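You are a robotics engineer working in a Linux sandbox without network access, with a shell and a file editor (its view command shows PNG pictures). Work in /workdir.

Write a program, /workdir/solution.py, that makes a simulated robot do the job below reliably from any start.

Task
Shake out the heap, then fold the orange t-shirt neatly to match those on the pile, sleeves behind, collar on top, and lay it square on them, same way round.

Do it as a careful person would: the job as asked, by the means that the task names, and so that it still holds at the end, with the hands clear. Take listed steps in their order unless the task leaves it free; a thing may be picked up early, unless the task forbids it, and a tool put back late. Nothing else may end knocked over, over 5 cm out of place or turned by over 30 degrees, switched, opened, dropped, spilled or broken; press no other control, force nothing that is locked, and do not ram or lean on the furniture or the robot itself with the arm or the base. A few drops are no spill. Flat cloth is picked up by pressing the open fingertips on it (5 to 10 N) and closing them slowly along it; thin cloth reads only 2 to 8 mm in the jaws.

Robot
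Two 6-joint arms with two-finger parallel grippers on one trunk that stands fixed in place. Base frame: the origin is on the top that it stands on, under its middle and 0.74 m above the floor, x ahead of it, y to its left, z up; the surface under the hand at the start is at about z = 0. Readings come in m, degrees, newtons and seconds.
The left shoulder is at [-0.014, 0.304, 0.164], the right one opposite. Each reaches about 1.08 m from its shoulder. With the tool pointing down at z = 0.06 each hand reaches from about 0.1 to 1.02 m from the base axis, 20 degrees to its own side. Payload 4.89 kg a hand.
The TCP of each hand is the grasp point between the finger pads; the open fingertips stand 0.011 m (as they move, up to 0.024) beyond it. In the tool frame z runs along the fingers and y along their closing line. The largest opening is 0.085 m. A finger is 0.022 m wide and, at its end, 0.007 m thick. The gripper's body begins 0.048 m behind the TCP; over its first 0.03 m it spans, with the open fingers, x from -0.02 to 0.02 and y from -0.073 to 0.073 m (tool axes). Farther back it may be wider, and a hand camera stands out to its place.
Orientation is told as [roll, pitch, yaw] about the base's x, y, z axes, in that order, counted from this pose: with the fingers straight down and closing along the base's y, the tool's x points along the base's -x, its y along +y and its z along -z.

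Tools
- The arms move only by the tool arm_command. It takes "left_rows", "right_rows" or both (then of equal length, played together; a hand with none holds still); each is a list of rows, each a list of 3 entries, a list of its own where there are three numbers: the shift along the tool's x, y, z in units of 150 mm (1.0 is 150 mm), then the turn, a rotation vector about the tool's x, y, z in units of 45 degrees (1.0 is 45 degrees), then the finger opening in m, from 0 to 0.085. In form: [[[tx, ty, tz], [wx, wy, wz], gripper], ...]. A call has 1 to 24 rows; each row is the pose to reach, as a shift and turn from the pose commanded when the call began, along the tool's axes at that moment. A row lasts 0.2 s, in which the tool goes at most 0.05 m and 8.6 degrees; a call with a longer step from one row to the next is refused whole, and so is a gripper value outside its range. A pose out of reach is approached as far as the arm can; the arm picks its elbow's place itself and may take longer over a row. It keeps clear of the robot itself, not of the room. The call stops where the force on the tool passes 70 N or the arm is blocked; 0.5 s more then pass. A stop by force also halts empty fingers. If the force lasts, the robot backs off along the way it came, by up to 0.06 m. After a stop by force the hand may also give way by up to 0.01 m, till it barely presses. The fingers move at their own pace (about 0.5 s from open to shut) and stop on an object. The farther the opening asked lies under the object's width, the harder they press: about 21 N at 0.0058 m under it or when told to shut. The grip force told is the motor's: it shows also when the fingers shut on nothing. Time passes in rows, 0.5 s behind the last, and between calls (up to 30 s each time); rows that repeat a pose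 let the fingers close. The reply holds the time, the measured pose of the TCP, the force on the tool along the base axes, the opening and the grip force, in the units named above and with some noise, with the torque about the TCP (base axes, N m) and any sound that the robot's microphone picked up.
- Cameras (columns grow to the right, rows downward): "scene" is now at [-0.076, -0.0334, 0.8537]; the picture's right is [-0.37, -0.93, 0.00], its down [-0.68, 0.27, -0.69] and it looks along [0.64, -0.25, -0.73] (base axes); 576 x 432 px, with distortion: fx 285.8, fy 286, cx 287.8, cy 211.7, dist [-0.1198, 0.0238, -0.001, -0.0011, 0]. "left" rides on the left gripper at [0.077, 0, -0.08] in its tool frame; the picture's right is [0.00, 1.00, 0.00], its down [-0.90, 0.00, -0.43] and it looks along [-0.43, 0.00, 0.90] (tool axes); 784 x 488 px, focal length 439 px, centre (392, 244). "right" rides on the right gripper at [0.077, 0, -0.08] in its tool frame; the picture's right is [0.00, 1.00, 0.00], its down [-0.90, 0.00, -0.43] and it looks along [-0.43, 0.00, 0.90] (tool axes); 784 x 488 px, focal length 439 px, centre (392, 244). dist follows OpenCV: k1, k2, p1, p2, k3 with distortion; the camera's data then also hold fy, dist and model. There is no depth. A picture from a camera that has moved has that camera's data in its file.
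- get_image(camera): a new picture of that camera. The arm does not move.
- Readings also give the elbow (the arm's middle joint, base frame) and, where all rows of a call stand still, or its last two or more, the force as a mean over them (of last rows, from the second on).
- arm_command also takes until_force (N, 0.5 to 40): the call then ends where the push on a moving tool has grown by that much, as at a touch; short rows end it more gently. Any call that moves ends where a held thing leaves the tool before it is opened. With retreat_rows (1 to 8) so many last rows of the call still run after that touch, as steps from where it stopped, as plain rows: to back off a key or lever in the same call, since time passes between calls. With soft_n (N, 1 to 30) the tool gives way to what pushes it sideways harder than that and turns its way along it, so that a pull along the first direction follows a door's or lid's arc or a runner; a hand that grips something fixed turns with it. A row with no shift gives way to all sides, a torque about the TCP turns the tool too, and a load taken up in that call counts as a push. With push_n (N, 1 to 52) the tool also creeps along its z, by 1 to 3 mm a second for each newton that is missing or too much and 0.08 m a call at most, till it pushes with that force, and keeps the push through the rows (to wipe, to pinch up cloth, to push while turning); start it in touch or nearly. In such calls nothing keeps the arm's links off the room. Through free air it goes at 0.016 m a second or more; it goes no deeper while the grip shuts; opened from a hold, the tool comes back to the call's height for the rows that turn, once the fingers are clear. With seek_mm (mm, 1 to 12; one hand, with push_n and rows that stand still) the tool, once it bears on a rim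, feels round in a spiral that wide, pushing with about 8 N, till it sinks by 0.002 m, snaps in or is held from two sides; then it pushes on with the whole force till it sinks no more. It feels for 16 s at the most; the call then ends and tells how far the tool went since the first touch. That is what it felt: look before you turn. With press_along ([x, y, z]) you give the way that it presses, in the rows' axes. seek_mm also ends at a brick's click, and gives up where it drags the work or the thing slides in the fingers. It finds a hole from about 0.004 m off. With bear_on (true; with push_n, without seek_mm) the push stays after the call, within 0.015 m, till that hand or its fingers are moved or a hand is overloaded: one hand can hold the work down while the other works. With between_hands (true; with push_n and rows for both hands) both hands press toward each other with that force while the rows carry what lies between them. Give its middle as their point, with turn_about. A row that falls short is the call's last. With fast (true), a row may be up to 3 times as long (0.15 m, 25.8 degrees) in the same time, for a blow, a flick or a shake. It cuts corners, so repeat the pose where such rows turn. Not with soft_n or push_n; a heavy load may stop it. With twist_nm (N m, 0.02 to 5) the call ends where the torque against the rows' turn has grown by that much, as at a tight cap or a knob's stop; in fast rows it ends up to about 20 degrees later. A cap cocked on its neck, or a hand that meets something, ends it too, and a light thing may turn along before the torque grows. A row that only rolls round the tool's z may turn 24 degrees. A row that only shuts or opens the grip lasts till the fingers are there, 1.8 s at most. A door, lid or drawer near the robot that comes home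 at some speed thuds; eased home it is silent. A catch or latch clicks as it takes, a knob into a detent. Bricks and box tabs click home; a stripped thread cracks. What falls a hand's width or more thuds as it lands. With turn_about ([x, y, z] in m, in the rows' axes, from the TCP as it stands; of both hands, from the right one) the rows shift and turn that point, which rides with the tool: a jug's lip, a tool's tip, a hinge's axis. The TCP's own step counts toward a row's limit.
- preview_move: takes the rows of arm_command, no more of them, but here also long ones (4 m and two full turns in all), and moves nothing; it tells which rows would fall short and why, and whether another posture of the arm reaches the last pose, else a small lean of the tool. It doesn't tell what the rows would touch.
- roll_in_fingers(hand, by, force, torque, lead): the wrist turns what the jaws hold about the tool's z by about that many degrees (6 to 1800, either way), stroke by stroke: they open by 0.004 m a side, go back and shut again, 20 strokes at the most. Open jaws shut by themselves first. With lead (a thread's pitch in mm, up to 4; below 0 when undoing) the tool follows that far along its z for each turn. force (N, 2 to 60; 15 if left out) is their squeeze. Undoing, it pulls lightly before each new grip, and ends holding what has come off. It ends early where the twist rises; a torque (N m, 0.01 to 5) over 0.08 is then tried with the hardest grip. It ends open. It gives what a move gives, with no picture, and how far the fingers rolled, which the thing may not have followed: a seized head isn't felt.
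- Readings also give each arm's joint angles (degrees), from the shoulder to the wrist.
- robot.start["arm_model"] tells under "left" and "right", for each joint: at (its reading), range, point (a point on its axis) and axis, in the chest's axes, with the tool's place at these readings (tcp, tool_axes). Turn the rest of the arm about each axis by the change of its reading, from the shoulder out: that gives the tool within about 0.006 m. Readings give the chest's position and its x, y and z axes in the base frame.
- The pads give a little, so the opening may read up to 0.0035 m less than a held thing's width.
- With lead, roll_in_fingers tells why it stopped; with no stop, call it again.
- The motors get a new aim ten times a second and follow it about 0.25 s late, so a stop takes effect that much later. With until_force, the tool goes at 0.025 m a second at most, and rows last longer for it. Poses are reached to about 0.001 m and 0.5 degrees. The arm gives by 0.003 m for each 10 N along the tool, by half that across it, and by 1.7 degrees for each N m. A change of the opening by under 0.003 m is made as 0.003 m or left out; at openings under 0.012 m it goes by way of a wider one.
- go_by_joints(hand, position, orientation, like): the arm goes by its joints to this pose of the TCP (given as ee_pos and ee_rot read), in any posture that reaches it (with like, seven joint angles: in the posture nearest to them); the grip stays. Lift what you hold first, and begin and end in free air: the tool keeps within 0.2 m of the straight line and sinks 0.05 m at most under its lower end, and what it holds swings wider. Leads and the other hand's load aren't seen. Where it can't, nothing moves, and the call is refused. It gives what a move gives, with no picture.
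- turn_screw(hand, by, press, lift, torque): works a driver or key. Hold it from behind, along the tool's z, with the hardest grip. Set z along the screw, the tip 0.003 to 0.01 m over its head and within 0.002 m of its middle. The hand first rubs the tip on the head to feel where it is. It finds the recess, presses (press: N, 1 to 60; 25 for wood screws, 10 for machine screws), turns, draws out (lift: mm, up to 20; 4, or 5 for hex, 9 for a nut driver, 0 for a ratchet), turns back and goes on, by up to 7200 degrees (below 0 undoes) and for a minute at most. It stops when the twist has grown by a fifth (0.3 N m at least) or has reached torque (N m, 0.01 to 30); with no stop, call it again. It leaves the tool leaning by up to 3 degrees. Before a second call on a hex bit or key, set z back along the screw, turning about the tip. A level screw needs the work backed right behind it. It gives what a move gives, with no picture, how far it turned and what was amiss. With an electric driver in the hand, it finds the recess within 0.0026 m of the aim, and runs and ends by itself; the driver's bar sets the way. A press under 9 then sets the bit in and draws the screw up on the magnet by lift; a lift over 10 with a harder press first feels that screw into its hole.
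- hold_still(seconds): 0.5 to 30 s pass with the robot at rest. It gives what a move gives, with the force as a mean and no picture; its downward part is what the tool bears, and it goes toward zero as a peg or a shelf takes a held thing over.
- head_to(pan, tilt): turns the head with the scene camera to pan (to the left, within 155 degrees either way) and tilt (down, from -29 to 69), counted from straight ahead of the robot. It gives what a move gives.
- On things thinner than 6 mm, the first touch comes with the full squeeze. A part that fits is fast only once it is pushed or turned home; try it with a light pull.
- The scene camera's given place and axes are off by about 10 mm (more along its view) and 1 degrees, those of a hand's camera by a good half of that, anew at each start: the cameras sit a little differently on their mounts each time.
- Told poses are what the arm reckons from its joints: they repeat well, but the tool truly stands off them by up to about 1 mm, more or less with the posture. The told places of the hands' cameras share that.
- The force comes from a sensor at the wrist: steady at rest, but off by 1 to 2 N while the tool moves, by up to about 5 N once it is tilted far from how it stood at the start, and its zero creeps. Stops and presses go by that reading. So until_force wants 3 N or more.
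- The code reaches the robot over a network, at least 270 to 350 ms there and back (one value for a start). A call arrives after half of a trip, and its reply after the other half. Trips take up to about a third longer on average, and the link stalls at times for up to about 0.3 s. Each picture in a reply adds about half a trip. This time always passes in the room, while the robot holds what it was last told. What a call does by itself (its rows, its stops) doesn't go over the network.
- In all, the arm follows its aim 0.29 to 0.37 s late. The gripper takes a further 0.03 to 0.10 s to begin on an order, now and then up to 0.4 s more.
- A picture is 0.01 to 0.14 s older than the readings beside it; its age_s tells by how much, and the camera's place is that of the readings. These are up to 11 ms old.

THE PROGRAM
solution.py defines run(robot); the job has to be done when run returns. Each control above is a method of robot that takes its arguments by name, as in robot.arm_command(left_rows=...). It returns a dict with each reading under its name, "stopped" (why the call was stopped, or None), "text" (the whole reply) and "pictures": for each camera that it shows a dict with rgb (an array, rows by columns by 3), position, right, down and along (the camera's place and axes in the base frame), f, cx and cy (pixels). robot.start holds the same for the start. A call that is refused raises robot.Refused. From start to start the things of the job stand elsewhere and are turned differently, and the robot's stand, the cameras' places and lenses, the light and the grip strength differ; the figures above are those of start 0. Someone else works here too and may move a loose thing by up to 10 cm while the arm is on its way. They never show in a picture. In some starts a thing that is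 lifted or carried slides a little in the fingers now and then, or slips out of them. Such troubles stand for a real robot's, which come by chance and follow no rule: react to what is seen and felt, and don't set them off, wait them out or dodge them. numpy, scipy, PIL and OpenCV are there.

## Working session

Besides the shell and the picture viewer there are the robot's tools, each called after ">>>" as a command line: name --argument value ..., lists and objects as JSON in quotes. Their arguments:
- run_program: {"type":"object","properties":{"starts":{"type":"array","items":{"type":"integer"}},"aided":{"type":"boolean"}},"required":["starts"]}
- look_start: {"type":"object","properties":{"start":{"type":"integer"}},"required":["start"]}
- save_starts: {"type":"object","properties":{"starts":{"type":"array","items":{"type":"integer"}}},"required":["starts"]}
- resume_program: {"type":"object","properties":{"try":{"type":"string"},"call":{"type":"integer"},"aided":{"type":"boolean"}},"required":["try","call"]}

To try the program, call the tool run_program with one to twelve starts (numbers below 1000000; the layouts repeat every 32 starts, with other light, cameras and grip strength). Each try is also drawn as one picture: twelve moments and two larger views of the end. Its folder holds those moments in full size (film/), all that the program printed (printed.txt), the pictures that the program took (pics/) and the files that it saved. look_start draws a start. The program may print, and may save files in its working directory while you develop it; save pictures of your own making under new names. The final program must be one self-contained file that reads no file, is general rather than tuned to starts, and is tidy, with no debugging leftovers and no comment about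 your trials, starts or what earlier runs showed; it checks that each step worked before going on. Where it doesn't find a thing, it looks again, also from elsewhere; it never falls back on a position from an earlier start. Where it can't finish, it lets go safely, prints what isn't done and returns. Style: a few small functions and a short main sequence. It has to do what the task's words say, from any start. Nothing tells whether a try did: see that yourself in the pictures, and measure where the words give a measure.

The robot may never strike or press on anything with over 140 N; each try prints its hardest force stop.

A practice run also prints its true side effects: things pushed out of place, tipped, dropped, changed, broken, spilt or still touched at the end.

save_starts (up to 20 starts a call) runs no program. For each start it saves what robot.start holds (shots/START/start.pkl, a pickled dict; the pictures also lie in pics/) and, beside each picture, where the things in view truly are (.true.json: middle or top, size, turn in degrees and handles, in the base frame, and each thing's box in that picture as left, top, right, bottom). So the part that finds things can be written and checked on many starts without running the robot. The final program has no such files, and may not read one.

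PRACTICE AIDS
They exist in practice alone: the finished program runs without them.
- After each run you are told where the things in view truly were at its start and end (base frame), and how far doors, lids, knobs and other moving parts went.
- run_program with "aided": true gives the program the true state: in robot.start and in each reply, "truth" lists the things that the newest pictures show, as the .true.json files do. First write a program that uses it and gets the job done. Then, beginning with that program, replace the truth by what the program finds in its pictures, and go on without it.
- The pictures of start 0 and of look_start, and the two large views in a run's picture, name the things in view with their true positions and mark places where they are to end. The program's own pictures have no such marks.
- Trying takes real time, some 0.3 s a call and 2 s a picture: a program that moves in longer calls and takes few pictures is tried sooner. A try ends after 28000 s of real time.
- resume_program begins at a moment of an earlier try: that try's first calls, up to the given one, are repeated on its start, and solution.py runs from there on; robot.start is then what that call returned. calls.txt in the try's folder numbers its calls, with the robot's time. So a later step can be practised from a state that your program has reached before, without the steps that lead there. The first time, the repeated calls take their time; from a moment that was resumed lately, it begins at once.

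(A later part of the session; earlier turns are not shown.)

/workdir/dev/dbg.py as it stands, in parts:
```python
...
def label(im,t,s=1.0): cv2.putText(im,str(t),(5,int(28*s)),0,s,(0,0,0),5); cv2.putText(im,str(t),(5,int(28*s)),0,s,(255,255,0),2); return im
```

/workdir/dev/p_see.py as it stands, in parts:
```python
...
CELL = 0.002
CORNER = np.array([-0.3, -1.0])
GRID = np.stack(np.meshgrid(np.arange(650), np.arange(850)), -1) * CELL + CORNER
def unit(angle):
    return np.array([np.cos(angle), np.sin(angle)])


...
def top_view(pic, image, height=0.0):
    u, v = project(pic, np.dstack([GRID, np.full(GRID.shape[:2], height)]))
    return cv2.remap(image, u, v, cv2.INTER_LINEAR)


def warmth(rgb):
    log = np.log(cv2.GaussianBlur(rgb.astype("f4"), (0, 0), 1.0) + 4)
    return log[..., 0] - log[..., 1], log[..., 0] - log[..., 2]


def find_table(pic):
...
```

View /tmp/m.jpg

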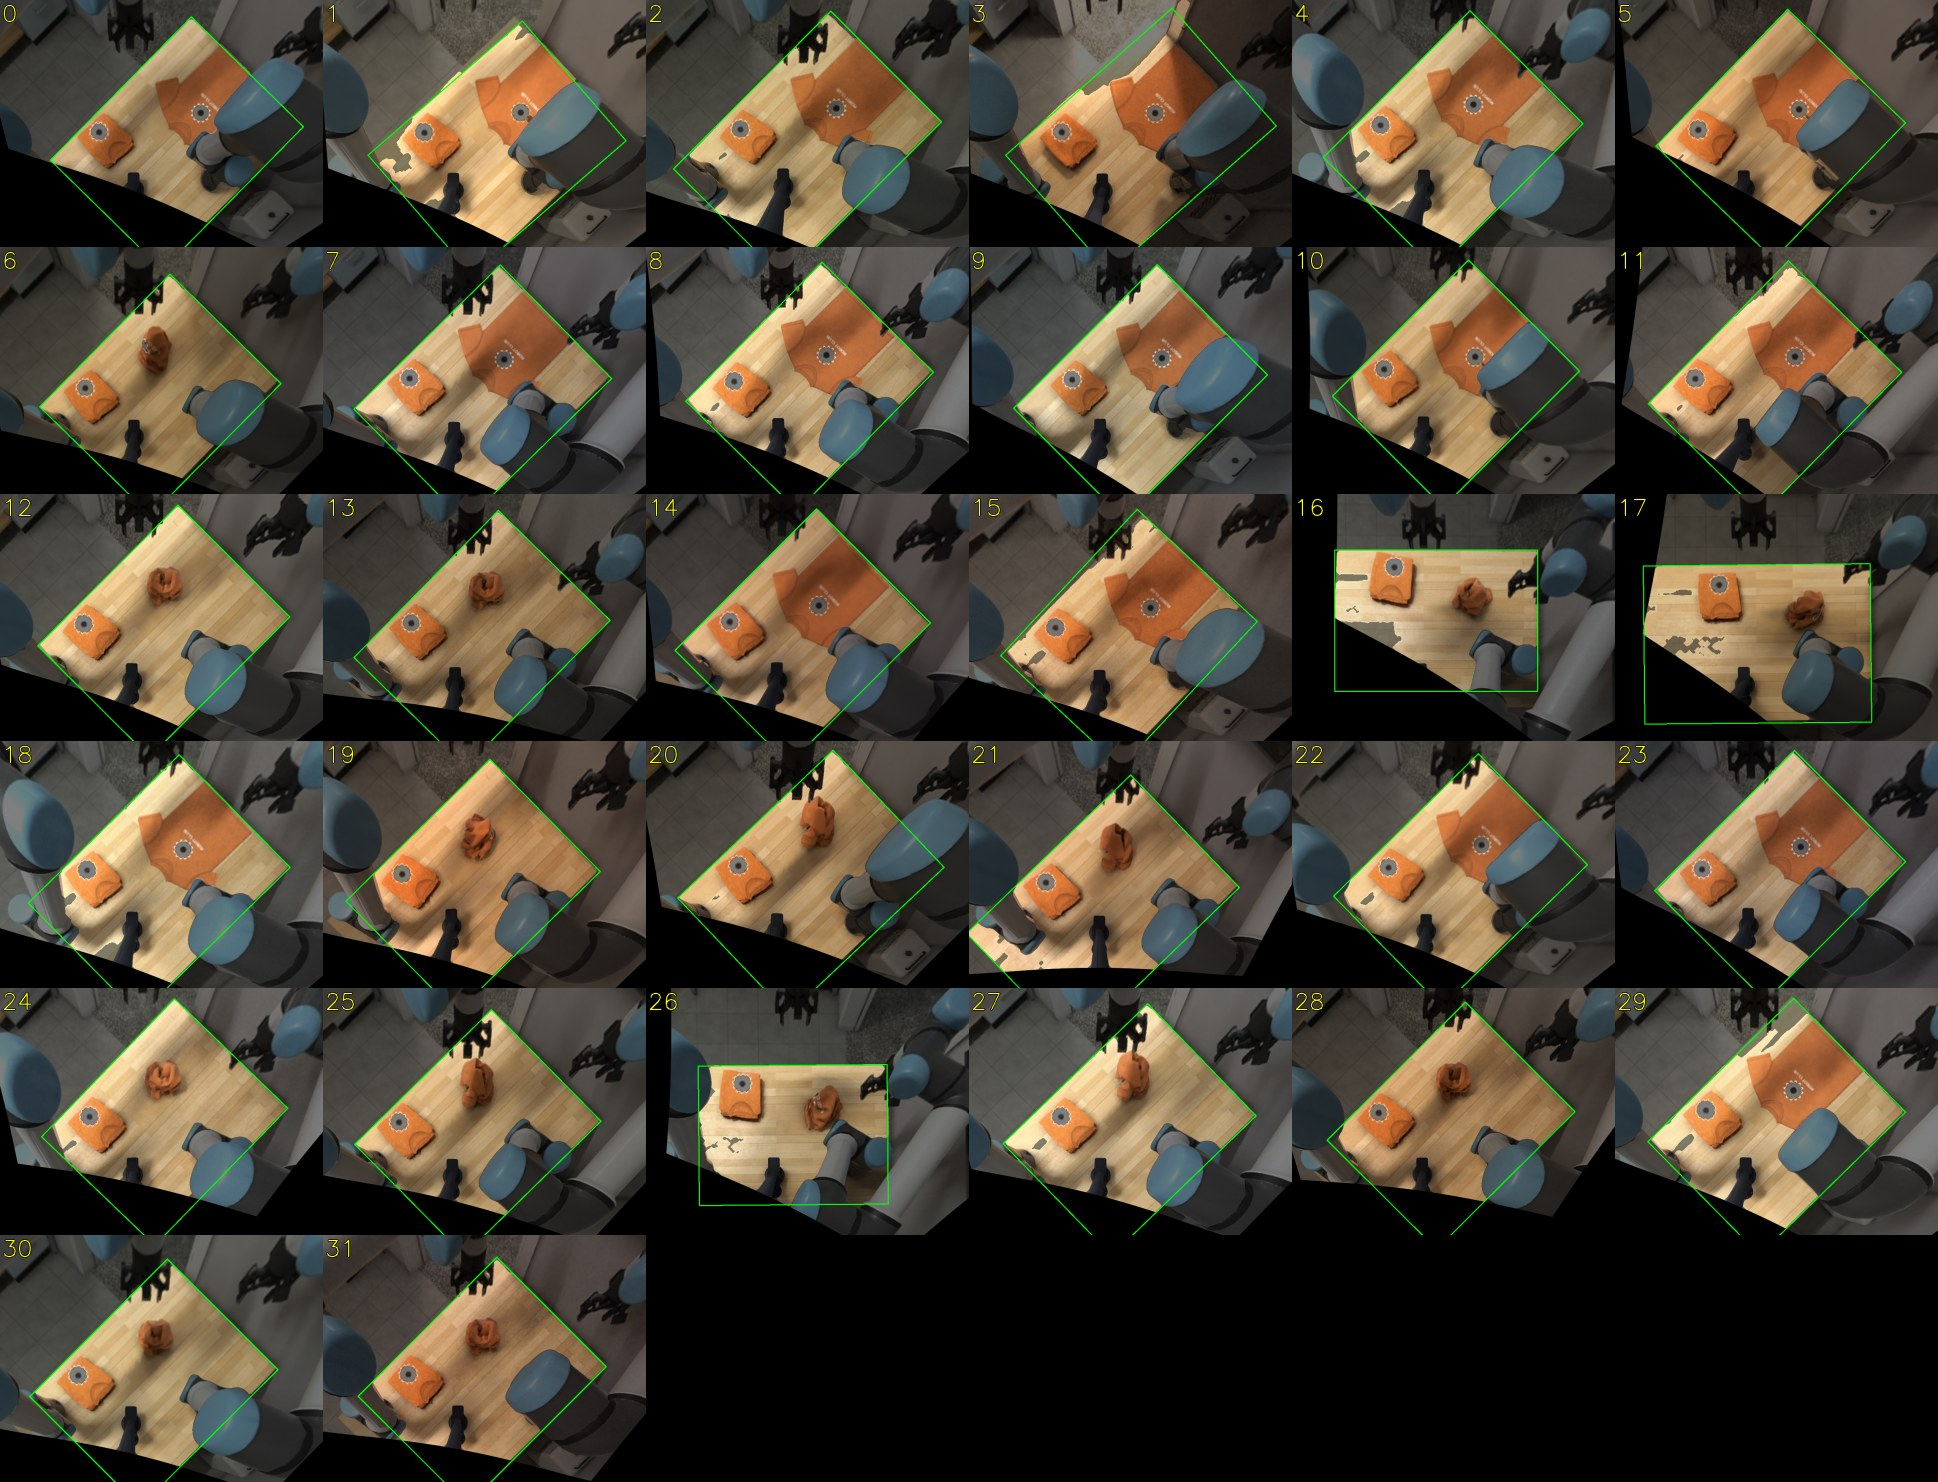

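```bash
cd /workdir; cat > dev/p_move.py <<'EOF'


HANDS = ("left", "right")
MOUNT = {"left": np.array([0.06, 0.42]), "right": np.array([0.06, -0.42])}
MAST = np.array([-0.03, 0.0])
DOWN = np.diag([-1.0, 1.0, -1.0])
UP = np.array([0.0, 0.0, 1.0])
TIP = 0.0245
LEANS = np.array(sorted(((a, b) for a in range(-70, 71, 5) for b in range(-70, 71, 5)), key=lambda v: np.hypot(*v)), float)


class Trouble(Exception):
    pass


def heading(v):
    return np.arctan2(v[..., 1], v[..., 0])


def norm(v):
    return np.linalg.norm(v, axis=-1)


def tool_axes(pose):
    pose = np.asarray(pose, float)
    lean = Rotation.from_rotvec(np.stack([-pose[..., 5], pose[..., 4], 0 * pose[..., 4]], -1), degrees=True)
    return (lean * Rotation.from_rotvec(pose[..., 3:4] * UP, degrees=True)).as_matrix() @ DOWN


def arm_margin(hand, poses, wall):
    """Room left (m) to the limits of reach, the arm's own shoulder, the wall and its bins."""
    axes = tool_axes(poses)
    tip, z = poses[:, :3], axes[:, :, 2]
    side = 1 if hand == "right" else -1
    shoulder = np.append(MOUNT[hand], 0.164)
    wrist = tip - (TIP + 0.242) * z
    swing = heading(wrist - shoulder) - side * np.arcsin(np.minimum(0.134 / norm((wrist - shoulder)[:, :2]), 1))
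    ahead = np.stack([np.cos(swing), np.sin(swing), 0 * swing], -1)
    inward = side * np.cross(UP, ahead)
    link = side * np.cross(z, inward)
    forearm = wrist - 0.1 * link / norm(link)[:, None] - 0.134 * inward
    span = norm(forearm - shoulder)
    lens = tip + axes @ [0.077, 0, -0.105]
    margins = [0.805 - span, span - 0.185]
    for point, radius in ((tip, 0.012), (tip - 0.08 * z, 0.045), (tip - 0.17 * z, 0.045), (lens, 0.035), (wrist, 0.06), (forearm, 0.065)):
        gap = wall[2] - point[:, :2] @ wall[:2]
        margins += [gap - radius, np.hypot(np.maximum(gap - 0.1, 0), np.maximum(abs(point[:, 2] - 0.46) - 0.11, 0)) - radius - 0.02]
        if point is not forearm:
            margins.append(norm(point - shoulder - 0.134 * inward) - radius - 0.115)
    return np.min(margins, axis=0)


class Cell:
    def __init__(self, robot):
        self.robot, self.state = robot, robot.start
        self.grip = {hand: 0.085 if self.state[hand + "_gripper_width"] > .08 else self.state[hand + "_gripper_width"] for hand in HANDS}
        self.yaw = {hand: 0.0 for hand in HANDS}
        self.t0 = time.time()

    def log(s, *a):
        r = s.state
        print(f"[{time.time()-s.t0:5.0f} {r['time']:5.1f}]", *a, '|', *[f"{h[0]} {s.pose(h)[:3].round(3)} {s.pose(h)[3:].round(0)} F{r[h+'_contact_force']} w{r[h+'_gripper_width']} g{r[h+'_gripper_force']}" for h in HANDS], r['stopped'] or '', *[l for l in r['text'].split('\n') if 'reach' in l or 'sound' in l or 'heard' in l], flush=True)

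    def axes(self, hand):
        return Rotation.from_euler("xyz", self.state[hand + "_ee_rot"], degrees=True).as_matrix() @ DOWN

    def pose(self, hand):
        axes = self.axes(hand)
        turn = np.cross(UP, -axes[:, 2])
        turn *= np.arccos(np.clip(-axes[2, 2], -1, 1)) / max(norm(turn), 1e-9)
        yaw = np.degrees(heading((Rotation.from_rotvec(-turn).as_matrix() @ axes @ DOWN)[:, 0]))
        yaw = self.yaw[hand] + (yaw - self.yaw[hand] + 180) % 360 - 180
        return np.array([*(self.state[hand + "_ee_pos"] + TIP * axes[:, 2]), yaw, *np.degrees([turn[1], -turn[0]])])

    def settle(self, hand, point, yaw, lean=(0, 0), level=False):
        """The pose at this point with the least extra lean that the arm can take."""
        leans = np.outer(sorted(range(-35, 36, 5), key=abs), unit(np.radians(yaw))) if level else LEANS + lean
        poses = np.hstack([np.tile([*point, yaw], (len(leans), 1)), leans])
        margin = arm_margin(hand, poses, self.wall)
        return poses[np.argmax(np.minimum(margin, 0.005))]

    def play(self, paths, **options):
        count = max(len(path) for path in paths.values())
        for first in range(0, count, 24):
            rows = {}
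            for hand, path in paths.items():
                part, axes = np.array(path[first:first + 24]), self.axes(hand)
                goals = tool_axes(part)
                shifts = (part[:, :3] - TIP * goals[:, :, 2] - self.state[hand + "_ee_pos"]) @ axes / 0.15
                turns = Rotation.from_matrix(axes.T @ goals).as_rotvec(degrees=True) / 45
                rows[hand + "_rows"] = [[s.tolist(), t.tolist(), float(g)] for s, t, g in zip(shifts, turns, part[:, 6])]
                self.grip[hand], self.yaw[hand] = part[-1, 6], part[-1, 3]
            self.state = self.robot.arm_command(**rows, **options)
            if self.state["stopped"]:
                self.log('STOPPED')
                break

    def move(self, *keys, pace=1.0, **options):
        """Each key maps hands to a pose, with or without a finger opening."""
        now = {hand: np.append(self.pose(hand), self.grip[hand]) for hand in HANDS if any(hand in key for key in keys)}
        paths = {hand: [] for hand in now}
        for key in keys:
            goal = {hand: np.append(key.get(hand, pose), pose[6])[:7] for hand, pose in now.items()}
            steps = [goal[hand] - now[hand] for hand in now]
            turns = [norm(s[4:6]) + abs(s[3]) for s in steps]
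            count = int(np.ceil(max(max(turn / 8, (norm(s[:3]) + TIP * np.radians(norm(s[4:6]))) / 0.047) for s, turn in zip(steps, turns)) / pace + 1e-6))
            for hand in now:
                rows = np.linspace(now[hand], goal[hand], count + 1)[1:]
                rows[:, 6] = goal[hand][6]
                paths[hand] += list(rows)
            now = goal
        for hand, path in paths.items():
            m = arm_margin(hand, np.array(path), self.wall).min()
            if m < -0.005: print('   tight', hand, round(m, 3))
        self.play(paths, **options)
        for hand in now:
            if norm(self.pose(hand)[:3] - now[hand][:3]) > .008: self.log('SHORT', hand, now[hand].round(3))
EOF
cat > dev/p_see2.py <<'EOF'


def cells(points):
    return np.round((np.asarray(points) - CORNER) / CELL).astype("i4")


def colours(pic):
    red, yellow = warmth(pic["rgb"])
    warm = yellow > 0.3
    split = cv2.threshold((np.clip(red[warm], 0, 0.7) * 360).astype("u1"), 0, 1, cv2.THRESH_OTSU)[0] / 360
    cloth = (red > np.clip(split, 0.27, 0.4)) & (yellow > 0.55)
    return cloth, warm


def mosaic(pics, height=0.004):
    best = np.zeros(GRID.shape[:2])
    cloth = np.zeros(GRID.shape[:2], bool)
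    rgb = np.zeros((*cloth.shape, 3), "u1")
    for pic in pics:
        orange, warm = colours(pic)
        worth = np.where(warm, 1.0, 0.3).astype("f4")
        if "dist" in pic:
            worth *= 0.4
        else:
            worth[320:, 40:250] = worth[320:, 530:745] = 0
        worth = top_view(pic, worth, height) / (1 + norm(GRID - pic["position"][:2]))
        better = worth > best
        best[better] = worth[better]
        cloth[better] = top_view(pic, orange.astype("f4"), height)[better] > 0.5
        rgb[better] = top_view(pic, pic["rgb"], height)[better]
    return cloth, rgb


def blobs(mask, least=0.008):
    mask = ndimage.binary_fill_holes(ndimage.binary_opening(mask, iterations=2))
    labels, count = ndimage.label(mask)
    found = [labels == k for k in np.nonzero(np.bincount(labels.ravel()) * CELL ** 2 > least)[0] if k]
    return sorted(found, key=lambda blob: -blob.sum())
EOF
cat > dev/e3.py <<'EOF'


import os
from PIL import Image
def startno(): return int(os.getcwd().split('start')[-1].split('_')[0])
def P3(p, z): return np.array([p[0], p[1], z])
def uv(c, u, v): return (c.hi - [v, u]) @ c.tax
def view(c, tag):
    mid = uv(c, .38, .3)
    keys = {'left': np.append(c.settle('left', P3(mid + [0, .14], .47), 90, (0, 10)), .085), 'right': np.append(c.settle('right', P3(mid - [0, .12], .47), -90, (0, -10)), .085)}
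    c.move(keys)
    rs = [c.robot.get_image(camera=h) for h in HANDS]
    pics = [r['pictures'][h] for r, h in zip(rs, HANDS)]
    cloth, rgb = mosaic(pics)
    c.n = getattr(c, 'n', 0) + 1
    t = c.robot.get_image(camera='scene').get('truth')
    c.t = [x for x in t if x['name'] == 'orange t-shirt'][0]
    Image.fromarray(np.ascontiguousarray(np.swapaxes(rgb, 0, 1)[::-1, ::-1])).save(f'top{c.n:02d}_{tag}.png')
    c.log('view', tag); print('   ', {k: c.t[k] for k in ('own_corners', 'neck', 'top_z', 'lies_open')})
    found = blobs(cloth)
    return min(found, key=lambda b: norm(GRID[b].mean(0) - c.t['centre'][:2]))
def pick_yaw(c, hand, point, closing, near=-30):
    y = np.degrees(heading(closing)) - 90
    y = near + (y - near + 90) % 180 - 90
    return y
def pinch(c, grips, w=.04, mode='push', thick=.003, hover=.1):
    P = {h: c.settle(h, P3(p, thick), yaw, level=True) for h, (p, yaw) in grips.items()}
    c.move({h: [*(P[h] + [0, 0, hover, 0, 0, 0]), w] for h in P}); c.log('hover')
    for h in P: P[h][2] += .011 * np.sin(np.radians(norm(P[h][4:6])))
    if mode == 'push':
        c.move({h: P[h] for h in P}); c.log('down')
        c.play({h: [[*c.pose(h), w], [*c.pose(h), 0]] for h in P}, push_n=7)
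    else:
        for h in P: P[h][2] -= .0045
        c.move({h: P[h] for h in P}); c.log('down')
        c.move({h: [*P[h] + [0, 0, .001, 0, 0, 0], 0] for h in P})
    c.log('pinched')
def carry(c, *steps, **kw):
    c.move(*[{h: c.settle(h, *a) for h, a in s.items()} for s in steps], **kw)
def release(c, hands, w=.03):
    P = {h: c.pose(h) for h in hands}
    c.move({h: [*P[h], w] for h in P}, {h: P[h] + [*(-tool_axes(P[h])[:, 2] * .05), 0, 0, 0] for h in P}, {h: P[h] + [*(-tool_axes(P[h])[:, 2] * .05 + [0, 0, .08]), 0, 0, 0] for h in P}); c.log('released')
def frame(t):
    q = np.array(t['own_corners'])[:, :2]; hem = (q[0] + q[1]) / 2; up = np.array(t['neck'])[:2] - hem; up /= norm(up)
    return hem, up, np.array([up[1], -up[0]])
def snap(c, *cams):
    for k in cams: c.robot.get_image(camera=k)

def flat(c, n):
    v = {4: 0, 7: 1, 8: 2, 10: 3, 11: 4, 23: 5}[n]
    mode = ['push', 'pos'][v % 2]; w = [.04, .04, .05, .05, .03, .03][v]; back = [0, 40, 40, 0, 40, 0][v]
    view(c, 'start')
    hem, up, rt = frame(c.t)
    F = .1075
    gl, gr = hem + rt * F + up * .463, hem + rt * F + up * .014
    y0 = pick_yaw(c, 'left', gl, rt, -45)
    pinch(c, {'left': (gl, y0), 'right': (gr, y0)}, w, mode)
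    snap(c, 'left', 'right')
    span = .455
    U, V = -c.tax[1], -c.tax[0]
    def line(mid, ang, z, lean=(0, 0)):
        d = unit(ang) * span / 2; yaw = y0 + np.degrees(ang - heading(up))
        return {'left': (P3(mid + d, z), yaw, lean), 'right': (P3(mid - d, z), yaw, lean)}
    a0, a1 = heading(up), heading(-V)
    carry(c, line((gl + gr) / 2 - rt * .08 + up * .06, a0, .15), line(uv(c, .42, .36), a0, .42), line(uv(c, .33, .32), (a0 + a1) / 2, .42), line(uv(c, .21, .28), a1, .42)); c.log('hang')
    snap(c, 'scene')
    carry(c, line(uv(c, .3, .28), a1, .34), line(uv(c, .56, .28), a1, .08, U * back), line(uv(c, .63, .28), a1, .014, U * back)); c.log('laid')
    release(c, HANDS); view(c, 'flip')
    q = np.array(c.t['own_corners'])[:, :2]
    k = np.argmin(q[:2] @ U); hc = q[k]; st = q[2 + np.argmin(q[2:] @ U)]
    d = st - hc; ang = heading(d) - np.arctan2(.387, .093)
    ang = heading(d) + np.arctan2(.093, .387); up = unit(ang); out = np.array([up[1], -up[0]])
    hem = hc - out * .182
    at = lambda a, b: hem + out * a + up * b
    y0 = pick_yaw(c, 'left', None, out, 45)
    G = {'left': (.255, .368), 'right': (.167, .016)}
    pinch(c, {h: (at(*G[h]), y0) for h in G}, w, mode)
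    keys = []
    for s in np.radians([30, 60, 90, 120, 150, 180]):
        keys.append({h: (P3(at(F - .005 + (a - F + .005) * np.cos(s), b), .014 + .85 * (a - F) * np.sin(s)), y0, -out * back * max(0, s / np.pi * 2 - 1)) for h, (a, b) in G.items()})
    carry(c, *keys); c.log('folded')
    release(c, HANDS); view(c, 'side')
    yl, yr = pick_yaw(c, 'left', None, up, -45), pick_yaw(c, 'left', None, up, -135 + 180)
    yl = np.degrees(heading(-out)) - 180; yl = (yl + 210) % 360 - 210; yr = np.degrees(heading(out)) - 180; yr = (yr + 210) % 360 - 210
    if yr > 100: yr -= 180
    Y = {'left': yl, 'right': yr}; A = {'left': -.085, 'right': .085}
    pinch(c, {h: (at(A[h], .462), Y[h]) for h in HANDS}, w, mode, thick=.005)
    keys = []
    for b, z, s in [(.43, .07, 0), (.36, .15, 0), (.25, .2, .3), (.14, .14, .7), (.07, .06, 1), (.03, .02, 1)]:
        keys.append({h: (P3(at(A[h], b), z), Y[h], -up * back * s) for h in HANDS})
    carry(c, *keys); c.log('cross')
    release(c, HANDS); blob = view(c, 'cross')
    ab = (GRID[blob] - hem) @ np.array([out, up]).T
    lo, hi = np.percentile(ab, [1, 99], axis=0); print('packet', lo, hi)
    pile = [x for x in c.robot.get_image(camera='scene')['truth'] if 'folded' in x['name']]
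    pc, pa = (np.array(pile[0]['centre'][:2]), np.radians(pile[0]['yaw'] - 90)) if pile else (uv(c, .76, .17), a1)
    pup = unit(pa); pout = np.array([pup[1], -pup[0]]); dy = np.degrees(pa - ang)
    am = (lo[0] + hi[0]) / 2
    if v in (2, 5): A = {'left': 0}
    end = -1 if v in (1, 4) else 1
    bg = hi[1] - .018 if end == 1 else lo[1] + .025
    if len(A) == 1: c.move({'right': c.home['right']})
    pinch(c, {h: (at(am + A[h], bg), Y[h]) for h in A}, max(w, .05), 'push', thick=.012)
    pat = lambda a, b: pc + pout * a + pup * b
    carry(c, {h: (P3(at(am + A[h], bg - end * .1), .15), Y[h]) for h in A}, {h: (P3(at(am + A[h], bg - end * .15), .31), Y[h]) for h in A}, {h: (P3(pat(A[h], -end * .15), .31), Y[h] + dy) for h in A}); c.log('over pile')
    snap(c, 'scene')
    carry(c, *[{h: (P3(pat(A[h], end * b), z), Y[h] + dy, pup * end * 40 * s) for h in A} for b, z, s in [(-.08, .25, .2), (.05, .12, .8), (.105, .06, 1)]]); c.log('placed')
    release(c, A, .04); view(c, 'end')
    c.move({'left': c.settle('left', P3(pc - [.05, 0], .3), 0)}); snap(c, 'left')

def shake(c, hands):
    P = {h: c.pose(h) for h in hands}
    c.move(*[{h: P[h] - [0, 0, dz, 0, 0, 0] for h in P} for dz in (.12, 0, .12, 0, 0)], pace=2.9, fast=True); c.log('shaken')
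def extreme(blob, d, inset=.018):
    pts = GRID[blob]; s = pts @ d
    tip = pts[s > s.max() - .004].mean(0)
    near = pts[norm(pts - tip) < .05].mean(0)
    inward = (near - tip) / norm(near - tip)
    return tip + inward * inset, inward
def heap(c, n):
    blob = view(c, 'start')
    A, B = uv(c, .6, .44), uv(c, .11, .1); d = (B - A) / norm(B - A)
    for k in range(2):
        p, inward = extreme(blob, -d)
        y = pick_yaw(c, 'right', p, np.array([inward[1], -inward[0]]), -45)
        c.move({'left': [.35, .3, .35, 0, 0, 0]})
        pinch(c, {'right': (p, y)}, .04, 'pos', thick=.005, hover=.16)
        carry(c, {'right': (P3(p * .6 + A * .4, .3), y)}, {'right': (P3(A, .67), y)}); c.log('up')
        if n in (6, 12, 19): shake(c, ['right'])
        snap(c, 'scene'); print('   ', c.robot.get_image(camera='scene')['truth'][0])
        carry(c, {'right': (P3(A + d * .05, .57), y)}, {'right': (P3(B, .015), y)}); c.log('laid')
        release(c, ['right']); blob = view(c, f'rope{k}')
    (pl, il), (pr, ir) = extreme(blob, -d), extreme(blob, d)
    Y = {'left': pick_yaw(c, 'left', pl, np.array([d[1], -d[0]]), -45), 'right': pick_yaw(c, 'left', pl, np.array([d[1], -d[0]]), -45)}
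    pinch(c, {'left': (pl, Y['left']), 'right': (pr, Y['right'])}, .04, 'pos', thick=.004)
    span = min(norm(pl - pr), .56); a0 = heading(pl - pr); print('span', norm(pl - pr))
    def line(mid, ang, z):
        e = unit(ang) * span / 2
        return {'left': (P3(mid + e, z), Y['left'] + np.degrees(ang - a0)), 'right': (P3(mid - e, z), Y['right'] + np.degrees(ang - a0))}
    a1 = heading(-c.tax[1])
    carry(c, line(uv(c, .42, .33), (a0 + a1) / 2, .25), line(uv(c, .47, .45), a1, .44)); c.log('hang')
    for i in range(4):
        pull = (np.array(c.state['right_contact_force']) - c.state['left_contact_force'])[:2] @ unit(a1) / 2
        print('   span', round(span, 3), 'pull', round(pull, 2))
        if pull > 1.5: break
        span += .025; carry(c, line(uv(c, .47, .45), a1, .44))
    shake(c, HANDS); print('   ', c.robot.get_image(camera='scene')['truth'][0])
    carry(c, line(uv(c, .36, .05), a1, .015)); c.log('laid')
    release(c, HANDS); view(c, 'diag')

def run(robot):
    np.set_printoptions(suppress=True)
    c = Cell(robot); n = startno()
    c.tax, c.lo, c.hi, _ = find_table(robot.start['pictures']['scene'])
    c.wall = np.array([*c.tax[1], c.hi[1]]); c.home = {h: c.pose(h) for h in HANDS}
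    mid = uv(c, .42, .3)
    for yl, yr, z in [(0, 0, .3), (-90, -135, .36)]:
        c.move({'left': c.settle('left', P3(mid + [-.05, .17], z), yl), 'right': c.settle('right', P3(mid - [0, .12], z), yr)}); snap(c, 'left', 'right')
    (flat if robot.start['truth'][0]['lies_open'] > .5 else heap)(c, n)
EOF
(echo "import time"; cat dev/p_see.py dev/p_see2.py dev/p_move.py dev/e3.py) > solution.py
cat > dev/fake.py <<'EOF'
"""Kinematic stand-in for dry runs: checks row limits and follows the rows exactly."""
import pickle, json, numpy as np
from scipy.spatial.transform import Rotation as Rot
D=np.diag([-1.,1,-1])
class Fake:
    class Refused(Exception): pass
    def __init__(s,n):
        s.start=pickle.load(open(f'/workdir/shots/{n}/start.pkl','rb')); s.start['truth']=json.load(open(f'/workdir/shots/{n}/pics/000_scene.true.json'))['things']; s.r=dict(s.start); s.trace=[]
    def get_image(s,camera): return dict(s.r,pictures=s.start['pictures'])
    def hold_still(s,seconds): return dict(s.r)
    def arm_command(s,fast=False,**k):
        r=dict(s.r)
        for h in('left','right'):
            rows=k.get(h+'_rows')
            if not rows: continue
            assert len(rows)<=24
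            R=Rot.from_euler('xyz',r[h+'_ee_rot'],degrees=True).as_matrix()@D; p0,q0=np.zeros(3),Rot.identity()
            for t,w,g in rows:
                p=np.array(t)*.15; q=Rot.from_rotvec(np.array(w)*45,degrees=True); f=3 if fast else 1
                assert np.linalg.norm(p-p0)<=.05*f and np.degrees((q0.inv()*q).magnitude())<=8.6*f and 0<=g<=.085,(p-p0,np.degrees((q0.inv()*q).magnitude()),g)
                p0,q0=p,q
            r[h+'_ee_pos']=list(r[h+'_ee_pos']+R@p); r[h+'_ee_rot']=list(Rot.from_matrix(R@q.as_matrix()@D).as_euler('xyz',degrees=True)); r[h+'_gripper_width']=max(g,.003)
            n=len(rows)
        r['time']+=n*.2+.8; s.r=r; return r
EOF
mkdir -p /tmp/dry/x_start4 /tmp/dry/x_start12; cat > /tmp/dry.py <<'EOF'
import sys,os; sys.path[:0]=['/workdir','/workdir/dev']
import solution as S, numpy as np
from fake import Fake
for n in map(int,sys.argv[1:]):
    os.makedirs(f'/tmp/dry/x_start{n}',exist_ok=True); os.chdir(f'/tmp/dry/x_start{n}'); S.run(Fake(n))
EOF
python3 /tmp/dry.py 4 12 | cut -c1-190 | sed 's/F\[[^]]*\]//g'
```

```text
[    0  11.6] view start | l [ 0.461 -0.041  0.47 ] [90. -0. 10.]  w0.085 g0.0 r [ 0.461 -0.301  0.47 ] [-90.   0. -10.]  w0.085 g0.1 
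    {'own_corners': [[0.533, -0.608, 0.002], [0.789, -0.349, 0.003], [0.58, -0.011, 0.003], [0.193, -0.401, 0.003]], 'neck': [0.318, -0.138, 0.002], 'top_z': 0.008, 'lies_open': 1.0}
   tight right -0.075
[    0  16.2] hover | l [ 0.408 -0.076  0.103] [-45.  -0.  -0.]  w0.04 g0.0 r [ 0.727 -0.392  0.103] [-45. -11.  11.]  w0.04 g0.1 
   tight right -0.055
[    0  17.6] down | l [ 0.408 -0.076  0.003] [-45.  -0.  -0.]  w0.04 g0.0 r [ 0.727 -0.392  0.006] [-45. -11.  11.]  w0.04 g0.1 
[    0  18.8] pinched | l [ 0.408 -0.076  0.003] [-45.  -0.  -0.]  w0.003 g0.0 r [ 0.727 -0.392  0.006] [-45. -11.  11.]  w0.003 g0.1 
   tight right -0.023
[    0  26.0] hang | l [ 0.756 -0.127  0.42 ] [-135.  -20.   20.]  w0.003 g0.0 r [ 0.435 -0.448  0.42 ] [-135.   -0.   -0.]  w0.003 g0.1 
[    0  29.8] laid | l [0.459 0.17  0.014] [-135.   -0.   -0.]  w0.003 g0.0 r [ 0.138 -0.151  0.014] [-135.   -0.    5.]  w0.003 g0.1 
[    0  31.6] released | l [0.459 0.17  0.144] [-135.   -0.   -0.]  w0.03 g0.0 r [ 0.138 -0.147  0.144] [-135.   -0.    5.]  w0.03 g0.1 
[    1  39.2] view flip | l [ 0.461 -0.041  0.47 ] [90.  0. 10.]  w0.085 g0.0 r [ 0.461 -0.301  0.47 ] [-90.   0. -10.]  w0.085 g0.1 
    {'own_corners': [[0.533, -0.608, 0.002], [0.789, -0.349, 0.003], [0.58, -0.011, 0.003], [0.193, -0.401, 0.003]], 'neck': [0.318, -0.138, 0.002], 'top_z': 0.008, 'lies_open': 1.0}
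   tight right -0.08
[    1  43.0] hover | l [ 0.205 -0.426  0.103] [-18.  -0.  -0.]  w0.04 g0.0 r [ 0.513 -0.617  0.103] [-18. -14.   5.]  w0.04 g0.1 
   tight right -0.058
[    1  44.4] down | l [ 0.205 -0.426  0.003] [-18.  -0.  -0.]  w0.04 g0.0 r [ 0.513 -0.617  0.006] [-18. -14.   5.]  w0.04 g0.1 
[    1  45.6] pinched | l [ 0.205 -0.426  0.003] [-18.  -0.  -0.]  w0.003 g0.0 r [ 0.513 -0.617  0.006] [-18. -14.   5.]  w0.003 g0.1 
   tight left -0.047
   tight right -0.036
[    1  49.6] folded | l [ 0.112 -0.716  0.014] [-18.  -0.  60.]  w0.003 g0.0 r [ 0.474 -0.74   0.014] [-18. -20.  15.]  w0.003 g0.1 
   tight left -0.047
   tight right -0.072
[    1  51.4] released | l [ 0.112 -0.673  0.119] [-18.  -0.  60.]  w0.03 g0.0 r [ 0.457 -0.728  0.139] [-18. -20.  15.]  w0.03 g0.1 
   tight right -0.063
[    1  56.2] view side | l [ 0.461 -0.041  0.47 ] [90. -0. 10.]  w0.085 g0.0 r [ 0.461 -0.301  0.47 ] [-90.   0. -10.]  w0.085 g0.1 
    {'own_corners': [[0.533, -0.608, 0.002], [0.789, -0.349, 0.003], [0.58, -0.011, 0.003], [0.193, -0.401, 0.003]], 'neck': [0.318, -0.138, 0.002], 'top_z': 0.008, 'lies_open': 1.0}
   tight left -0.103
   tight right -0.08
[    1  61.0] hover | l [ 0.011 -0.721  0.105] [72. 11. 33.]  w0.04 g0.0 r [ 0.063 -0.559  0.105] [-108.  -11.  -33.]  w0.04 g0.1 
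   tight left -0.099
   tight right -0.03
[    1  62.2] down | l [ 0.011 -0.721  0.011] [72. 11. 33.]  w0.04 g0.0 r [ 0.063 -0.559  0.011] [-108.  -11.  -33.]  w0.04 g0.1 
[    1  63.4] pinched | l [ 0.011 -0.721  0.011] [72. 11. 33.]  w0.003 g0.0 r [ 0.063 -0.559  0.011] [-108.  -11.  -33.]  w0.003 g0.1 
   tight left -0.233
   tight right -0.027
[    1  68.4] cross | l [ 0.423 -0.853  0.02 ] [ 72. -15.  60.]  w0.003 g0.0 r [ 0.475 -0.691  0.02 ] [-108.  -20.   15.]  w0.003 g0.1 
   tight left -0.233
   tight right -0.038
[    1  70.2] released | l [ 0.412 -0.81   0.124] [ 72. -15.  60.]  w0.03 g0.0 r [ 0.458 -0.678  0.145] [-108.  -20.   15.]  w0.03 g0.1 
   tight left -0.148
   tight right -0.041
[    1  74.8] view cross | l [ 0.461 -0.041  0.47 ] [90.  0. 10.]  w0.085 g0.0 r [ 0.461 -0.301  0.47 ] [-90.   0. -10.]  w0.085 g0.1 
    {'own_corners': [[0.533, -0.608, 0.002], [0.789, -0.349, 0.003], [0.58, -0.011, 0.003], [0.193, -0.401, 0.003]], 'neck': [0.318, -0.138, 0.002], 'top_z': 0.008, 'lies_open': 1.0}
packet [ 0.22045424 -0.11572482] [0.73277901 0.33989331]
[    1  77.8] hover | l [ 0.291 -0.31   0.112] [72. -0. -0.]  w0.05 g0.0 r [ 0.343 -0.148  0.112] [-108.   -0.   -0.]  w0.05 g0.1 
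[    1  79.2] down | l [ 0.291 -0.31   0.012] [72. -0. -0.]  w0.05 g0.0 r [ 0.343 -0.148  0.012] [-108.   -0.   -0.]  w0.05 g0.1 
[    1  80.4] pinched | l [ 0.291 -0.31   0.012] [72. -0. -0.]  w0.003 g0.0 r [ 0.343 -0.148  0.012] [-108.   -0.   -0.]  w0.003 g0.1 
[    1  87.0] over pile | l [0.118 0.133 0.31 ] [-45.  -0.  -0.]  w0.003 g0.0 r [0.238 0.013 0.31 ] [-225.   -0.   -0.]  w0.003 g0.1 
[    1  89.8] placed | l [0.299 0.314 0.06 ] [-45.  28.  28.]  w0.003 g0.0 r [0.419 0.193 0.06 ] [-225.   23.   28.]  w0.003 g0.1 
   tight right -0.053
[    1  91.6] released | l [0.321 0.336 0.178] [-45.  28.  28.]  w0.04 g0.0 r [0.438 0.216 0.18 ] [-225.   23.   28.]  w0.04 g0.1 
   tight right -0.032
[    2  97.0] view end | l [ 0.461 -0.041  0.47 ] [90. -0. 10.]  w0.085 g0.0 r [ 0.461 -0.301  0.47 ] [-90.  -0. -10.]  w0.085 g0.1 
    {'own_corners': [[0.533, -0.608, 0.002], [0.789, -0.349, 0.003], [0.58, -0.011, 0.003], [0.193, -0.401, 0.003]], 'neck': [0.318, -0.138, 0.002], 'top_z': 0.008, 'lies_open': 1.0}
[    0  11.4] view start | l [ 0.459 -0.041  0.47 ] [90. -0. 10.]  w0.085 g0.0 r [ 0.459 -0.301  0.47 ] [-90.   0. -10.]  w0.085 g0.0 
    {'own_corners': [[0.423, -0.125, 0.002], [0.476, -0.135, 0.002], [0.558, -0.234, 0.001], [0.417, -0.204, 0.001]], 'neck': [0.5, -0.197, 0.052], 'top_z': 0.122, 'lies_open': 0.16}
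[    0  18.0] hover | l [0.35 0.3  0.35] [ 0. -0.  0.]  w0.085 g0.0 r [ 0.405 -0.133  0.165] [-8. -0. -0.]  w0.04 g0.0 
[    0  19.6] down | l [0.35 0.3  0.35] [ 0. -0.  0.]  w0.085 g0.0 r [ 0.405 -0.133  0.   ] [-8. -0. -0.]  w0.04 g0.0 
[    0  20.6] pinched | l [0.35 0.3  0.35] [ 0. -0.  0.]  w0.085 g0.0 r [ 0.405 -0.133  0.002] [-8. -0. -0.]  w0.003 g0.0 
[    0  24.6] up | l [0.35 0.3  0.35] [ 0. -0.  0.]  w0.085 g0.0 r [ 0.205 -0.125  0.67 ] [-8. -0. -0.]  w0.003 g0.0 
[    0  26.4] shaken | l [0.35 0.3  0.35] [ 0. -0.  0.]  w0.085 g0.0 r [ 0.205 -0.125  0.67 ] [-8. -0. -0.]  w0.003 g0.0 
    {'name': 'orange t-shirt', 'centre': [0.478, -0.162, 0.038], 'corners': [[0.554, -0.088, 0.002], [0.396, -0.109, 0.014], [0.431, -0.242, 0.048], [0.573, -0.23, 0.002]], 'top_z': 0.122, '
   tight right -0.022
[    0  31.2] laid | l [0.35 0.3  0.35] [ 0. -0.  0.]  w0.085 g0.0 r [ 0.792 -0.231  0.015] [ -8. -10.   5.]  w0.003 g0.0 
   tight right -0.061
[    0  33.0] released | l [0.35 0.3  0.35] [ 0. -0.  0.]  w0.085 g0.0 r [ 0.783 -0.227  0.144] [ -8. -10.   5.]  w0.03 g0.0 
   tight right -0.052
[    1  36.4] view rope0 | l [ 0.459 -0.041  0.47 ] [90.  0. 10.]  w0.085 g0.0 r [ 0.459 -0.301  0.47 ] [-90.  -0. -10.]  w0.085 g0.0 
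    {'own_corners': [[0.423, -0.125, 0.002], [0.476, -0.135, 0.002], [0.558, -0.234, 0.001], [0.417, -0.204, 0.001]], 'neck': [0.5, -0.197, 0.052], 'top_z': 0.122, 'lies_open': 0.16}
[    1  43.0] hover | l [0.35 0.3  0.35] [ 0. -0.  0.]  w0.085 g0.0 r [ 0.405 -0.133  0.165] [-8. -0. -0.]  w0.04 g0.0 
[    1  44.6] down | l [0.35 0.3  0.35] [ 0. -0.  0.]  w0.085 g0.0 r [ 0.405 -0.133  0.   ] [-8. -0. -0.]  w0.04 g0.0 
[    1  45.6] pinched | l [0.35 0.3  0.35] [ 0. -0.  0.]  w0.085 g0.0 r [ 0.405 -0.133  0.002] [-8. -0. -0.]  w0.003 g0.0 
[    1  49.6] up | l [0.35 0.3  0.35] [ 0. -0.  0.]  w0.085 g0.0 r [ 0.205 -0.125  0.67 ] [-8. -0. -0.]  w0.003 g0.0 
[    1  51.4] shaken | l [0.35 0.3  0.35] [ 0. -0.  0.]  w0.085 g0.0 r [ 0.205 -0.125  0.67 ] [-8. -0. -0.]  w0.003 g0.0 
    {'name': 'orange t-shirt', 'centre': [0.478, -0.162, 0.038], 'corners': [[0.554, -0.088, 0.002], [0.396, -0.109, 0.014], [0.431, -0.242, 0.048], [0.573, -0.23, 0.002]], 'top_z': 0.122, '
   tight right -0.022
[    1  56.2] laid | l [0.35 0.3  0.35] [ 0. -0.  0.]  w0.085 g0.0 r [ 0.792 -0.231  0.015] [ -8. -10.   5.]  w0.003 g0.0 
   tight right -0.061
[    1  58.0] released | l [0.35 0.3  0.35] [ 0. -0.  0.]  w0.085 g0.0 r [ 0.783 -0.227  0.144] [ -8. -10.   5.]  w0.03 g0.0 
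   tight right -0.052
[    1  61.4] view rope1 | l [ 0.459 -0.041  0.47 ] [90.  0. 10.]  w0.085 g0.0 r [ 0.459 -0.301  0.47 ] [-90.  -0. -10.]  w0.085 g0.0 
    {'own_corners': [[0.423, -0.125, 0.002], [0.476, -0.135, 0.002], [0.558, -0.234, 0.001], [0.417, -0.204, 0.001]], 'neck': [0.5, -0.197, 0.052], 'top_z': 0.122, 'lies_open': 0.16}
[    1  65.0] hover | l [ 0.405 -0.133  0.104] [-10.  -0.  -0.]  w0.04 g0.0 r [ 0.571 -0.202  0.104] [-10.  -0.  -0.]  w0.04 g0.0 
[    1  66.4] down | l [ 0.405 -0.133 -0.001] [-10.  -0.  -0.]  w0.04 g0.0 r [ 0.571 -0.202 -0.001] [-10.  -0.  -0.]  w0.04 g0.0 
[    1  67.4] pinched | l [ 0.405 -0.133  0.001] [-10.  -0.  -0.]  w0.003 g0.0 r [ 0.571 -0.202  0.001] [-10.  -0.  -0.]  w0.003 g0.0 
span 0.18012786813457002
[    1  70.6] hang | l [ 0.226 -0.16   0.44 ] [-33.  -0.  -0.]  w0.003 g0.0 r [ 0.353 -0.288  0.44 ] [-33.  -0.  -0.]  w0.003 g0.0 
   span 0.18 pull 0.0
   span 0.205 pull 0.0
   span 0.23 pull 0.0
   span 0.255 pull 0.0
[    1  76.4] shaken | l [ 0.19  -0.125  0.44 ] [-33.  -0.  -0.]  w0.003 g0.0 r [ 0.389 -0.323  0.44 ] [-33.  -0.  -0.]  w0.003 g0.0 
    {'name': 'orange t-shirt', 'centre': [0.478, -0.162, 0.038], 'corners': [[0.554, -0.088, 0.002], [0.396, -0.109, 0.014], [0.431, -0.242, 0.048], [0.573, -0.23, 0.002]], 'top_z': 0.122, '
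[    1  79.8] laid | l [0.551 0.08  0.015] [-33.  -0.  -0.]  w0.003 g0.0 r [ 0.749 -0.118  0.015] [-33.  -5.  -0.]  w0.003 g0.0 
   tight right -0.009
[    1  81.6] released | l [0.551 0.08  0.145] [-33.  -0.  -0.]  w0.03 g0.0 r [ 0.745 -0.118  0.145] [-33.  -5.  -0.]  w0.03 g0.0 
   tight right -0.005
[    1  85.8] view diag | l [ 0.459 -0.041  0.47 ] [90.  0. 10.]  w0.085 g0.0 r [ 0.459 -0.301  0.47 ] [-90.   0. -10.]  w0.085 g0.0 
    {'own_corners': [[0.423, -0.125, 0.002], [0.476, -0.135, 0.002], [0.558, -0.234, 0.001], [0.417, -0.204, 0.001]], 'neck': [0.5, -0.197, 0.052], 'top_z': 0.122, 'lies_open': 0.16}
```

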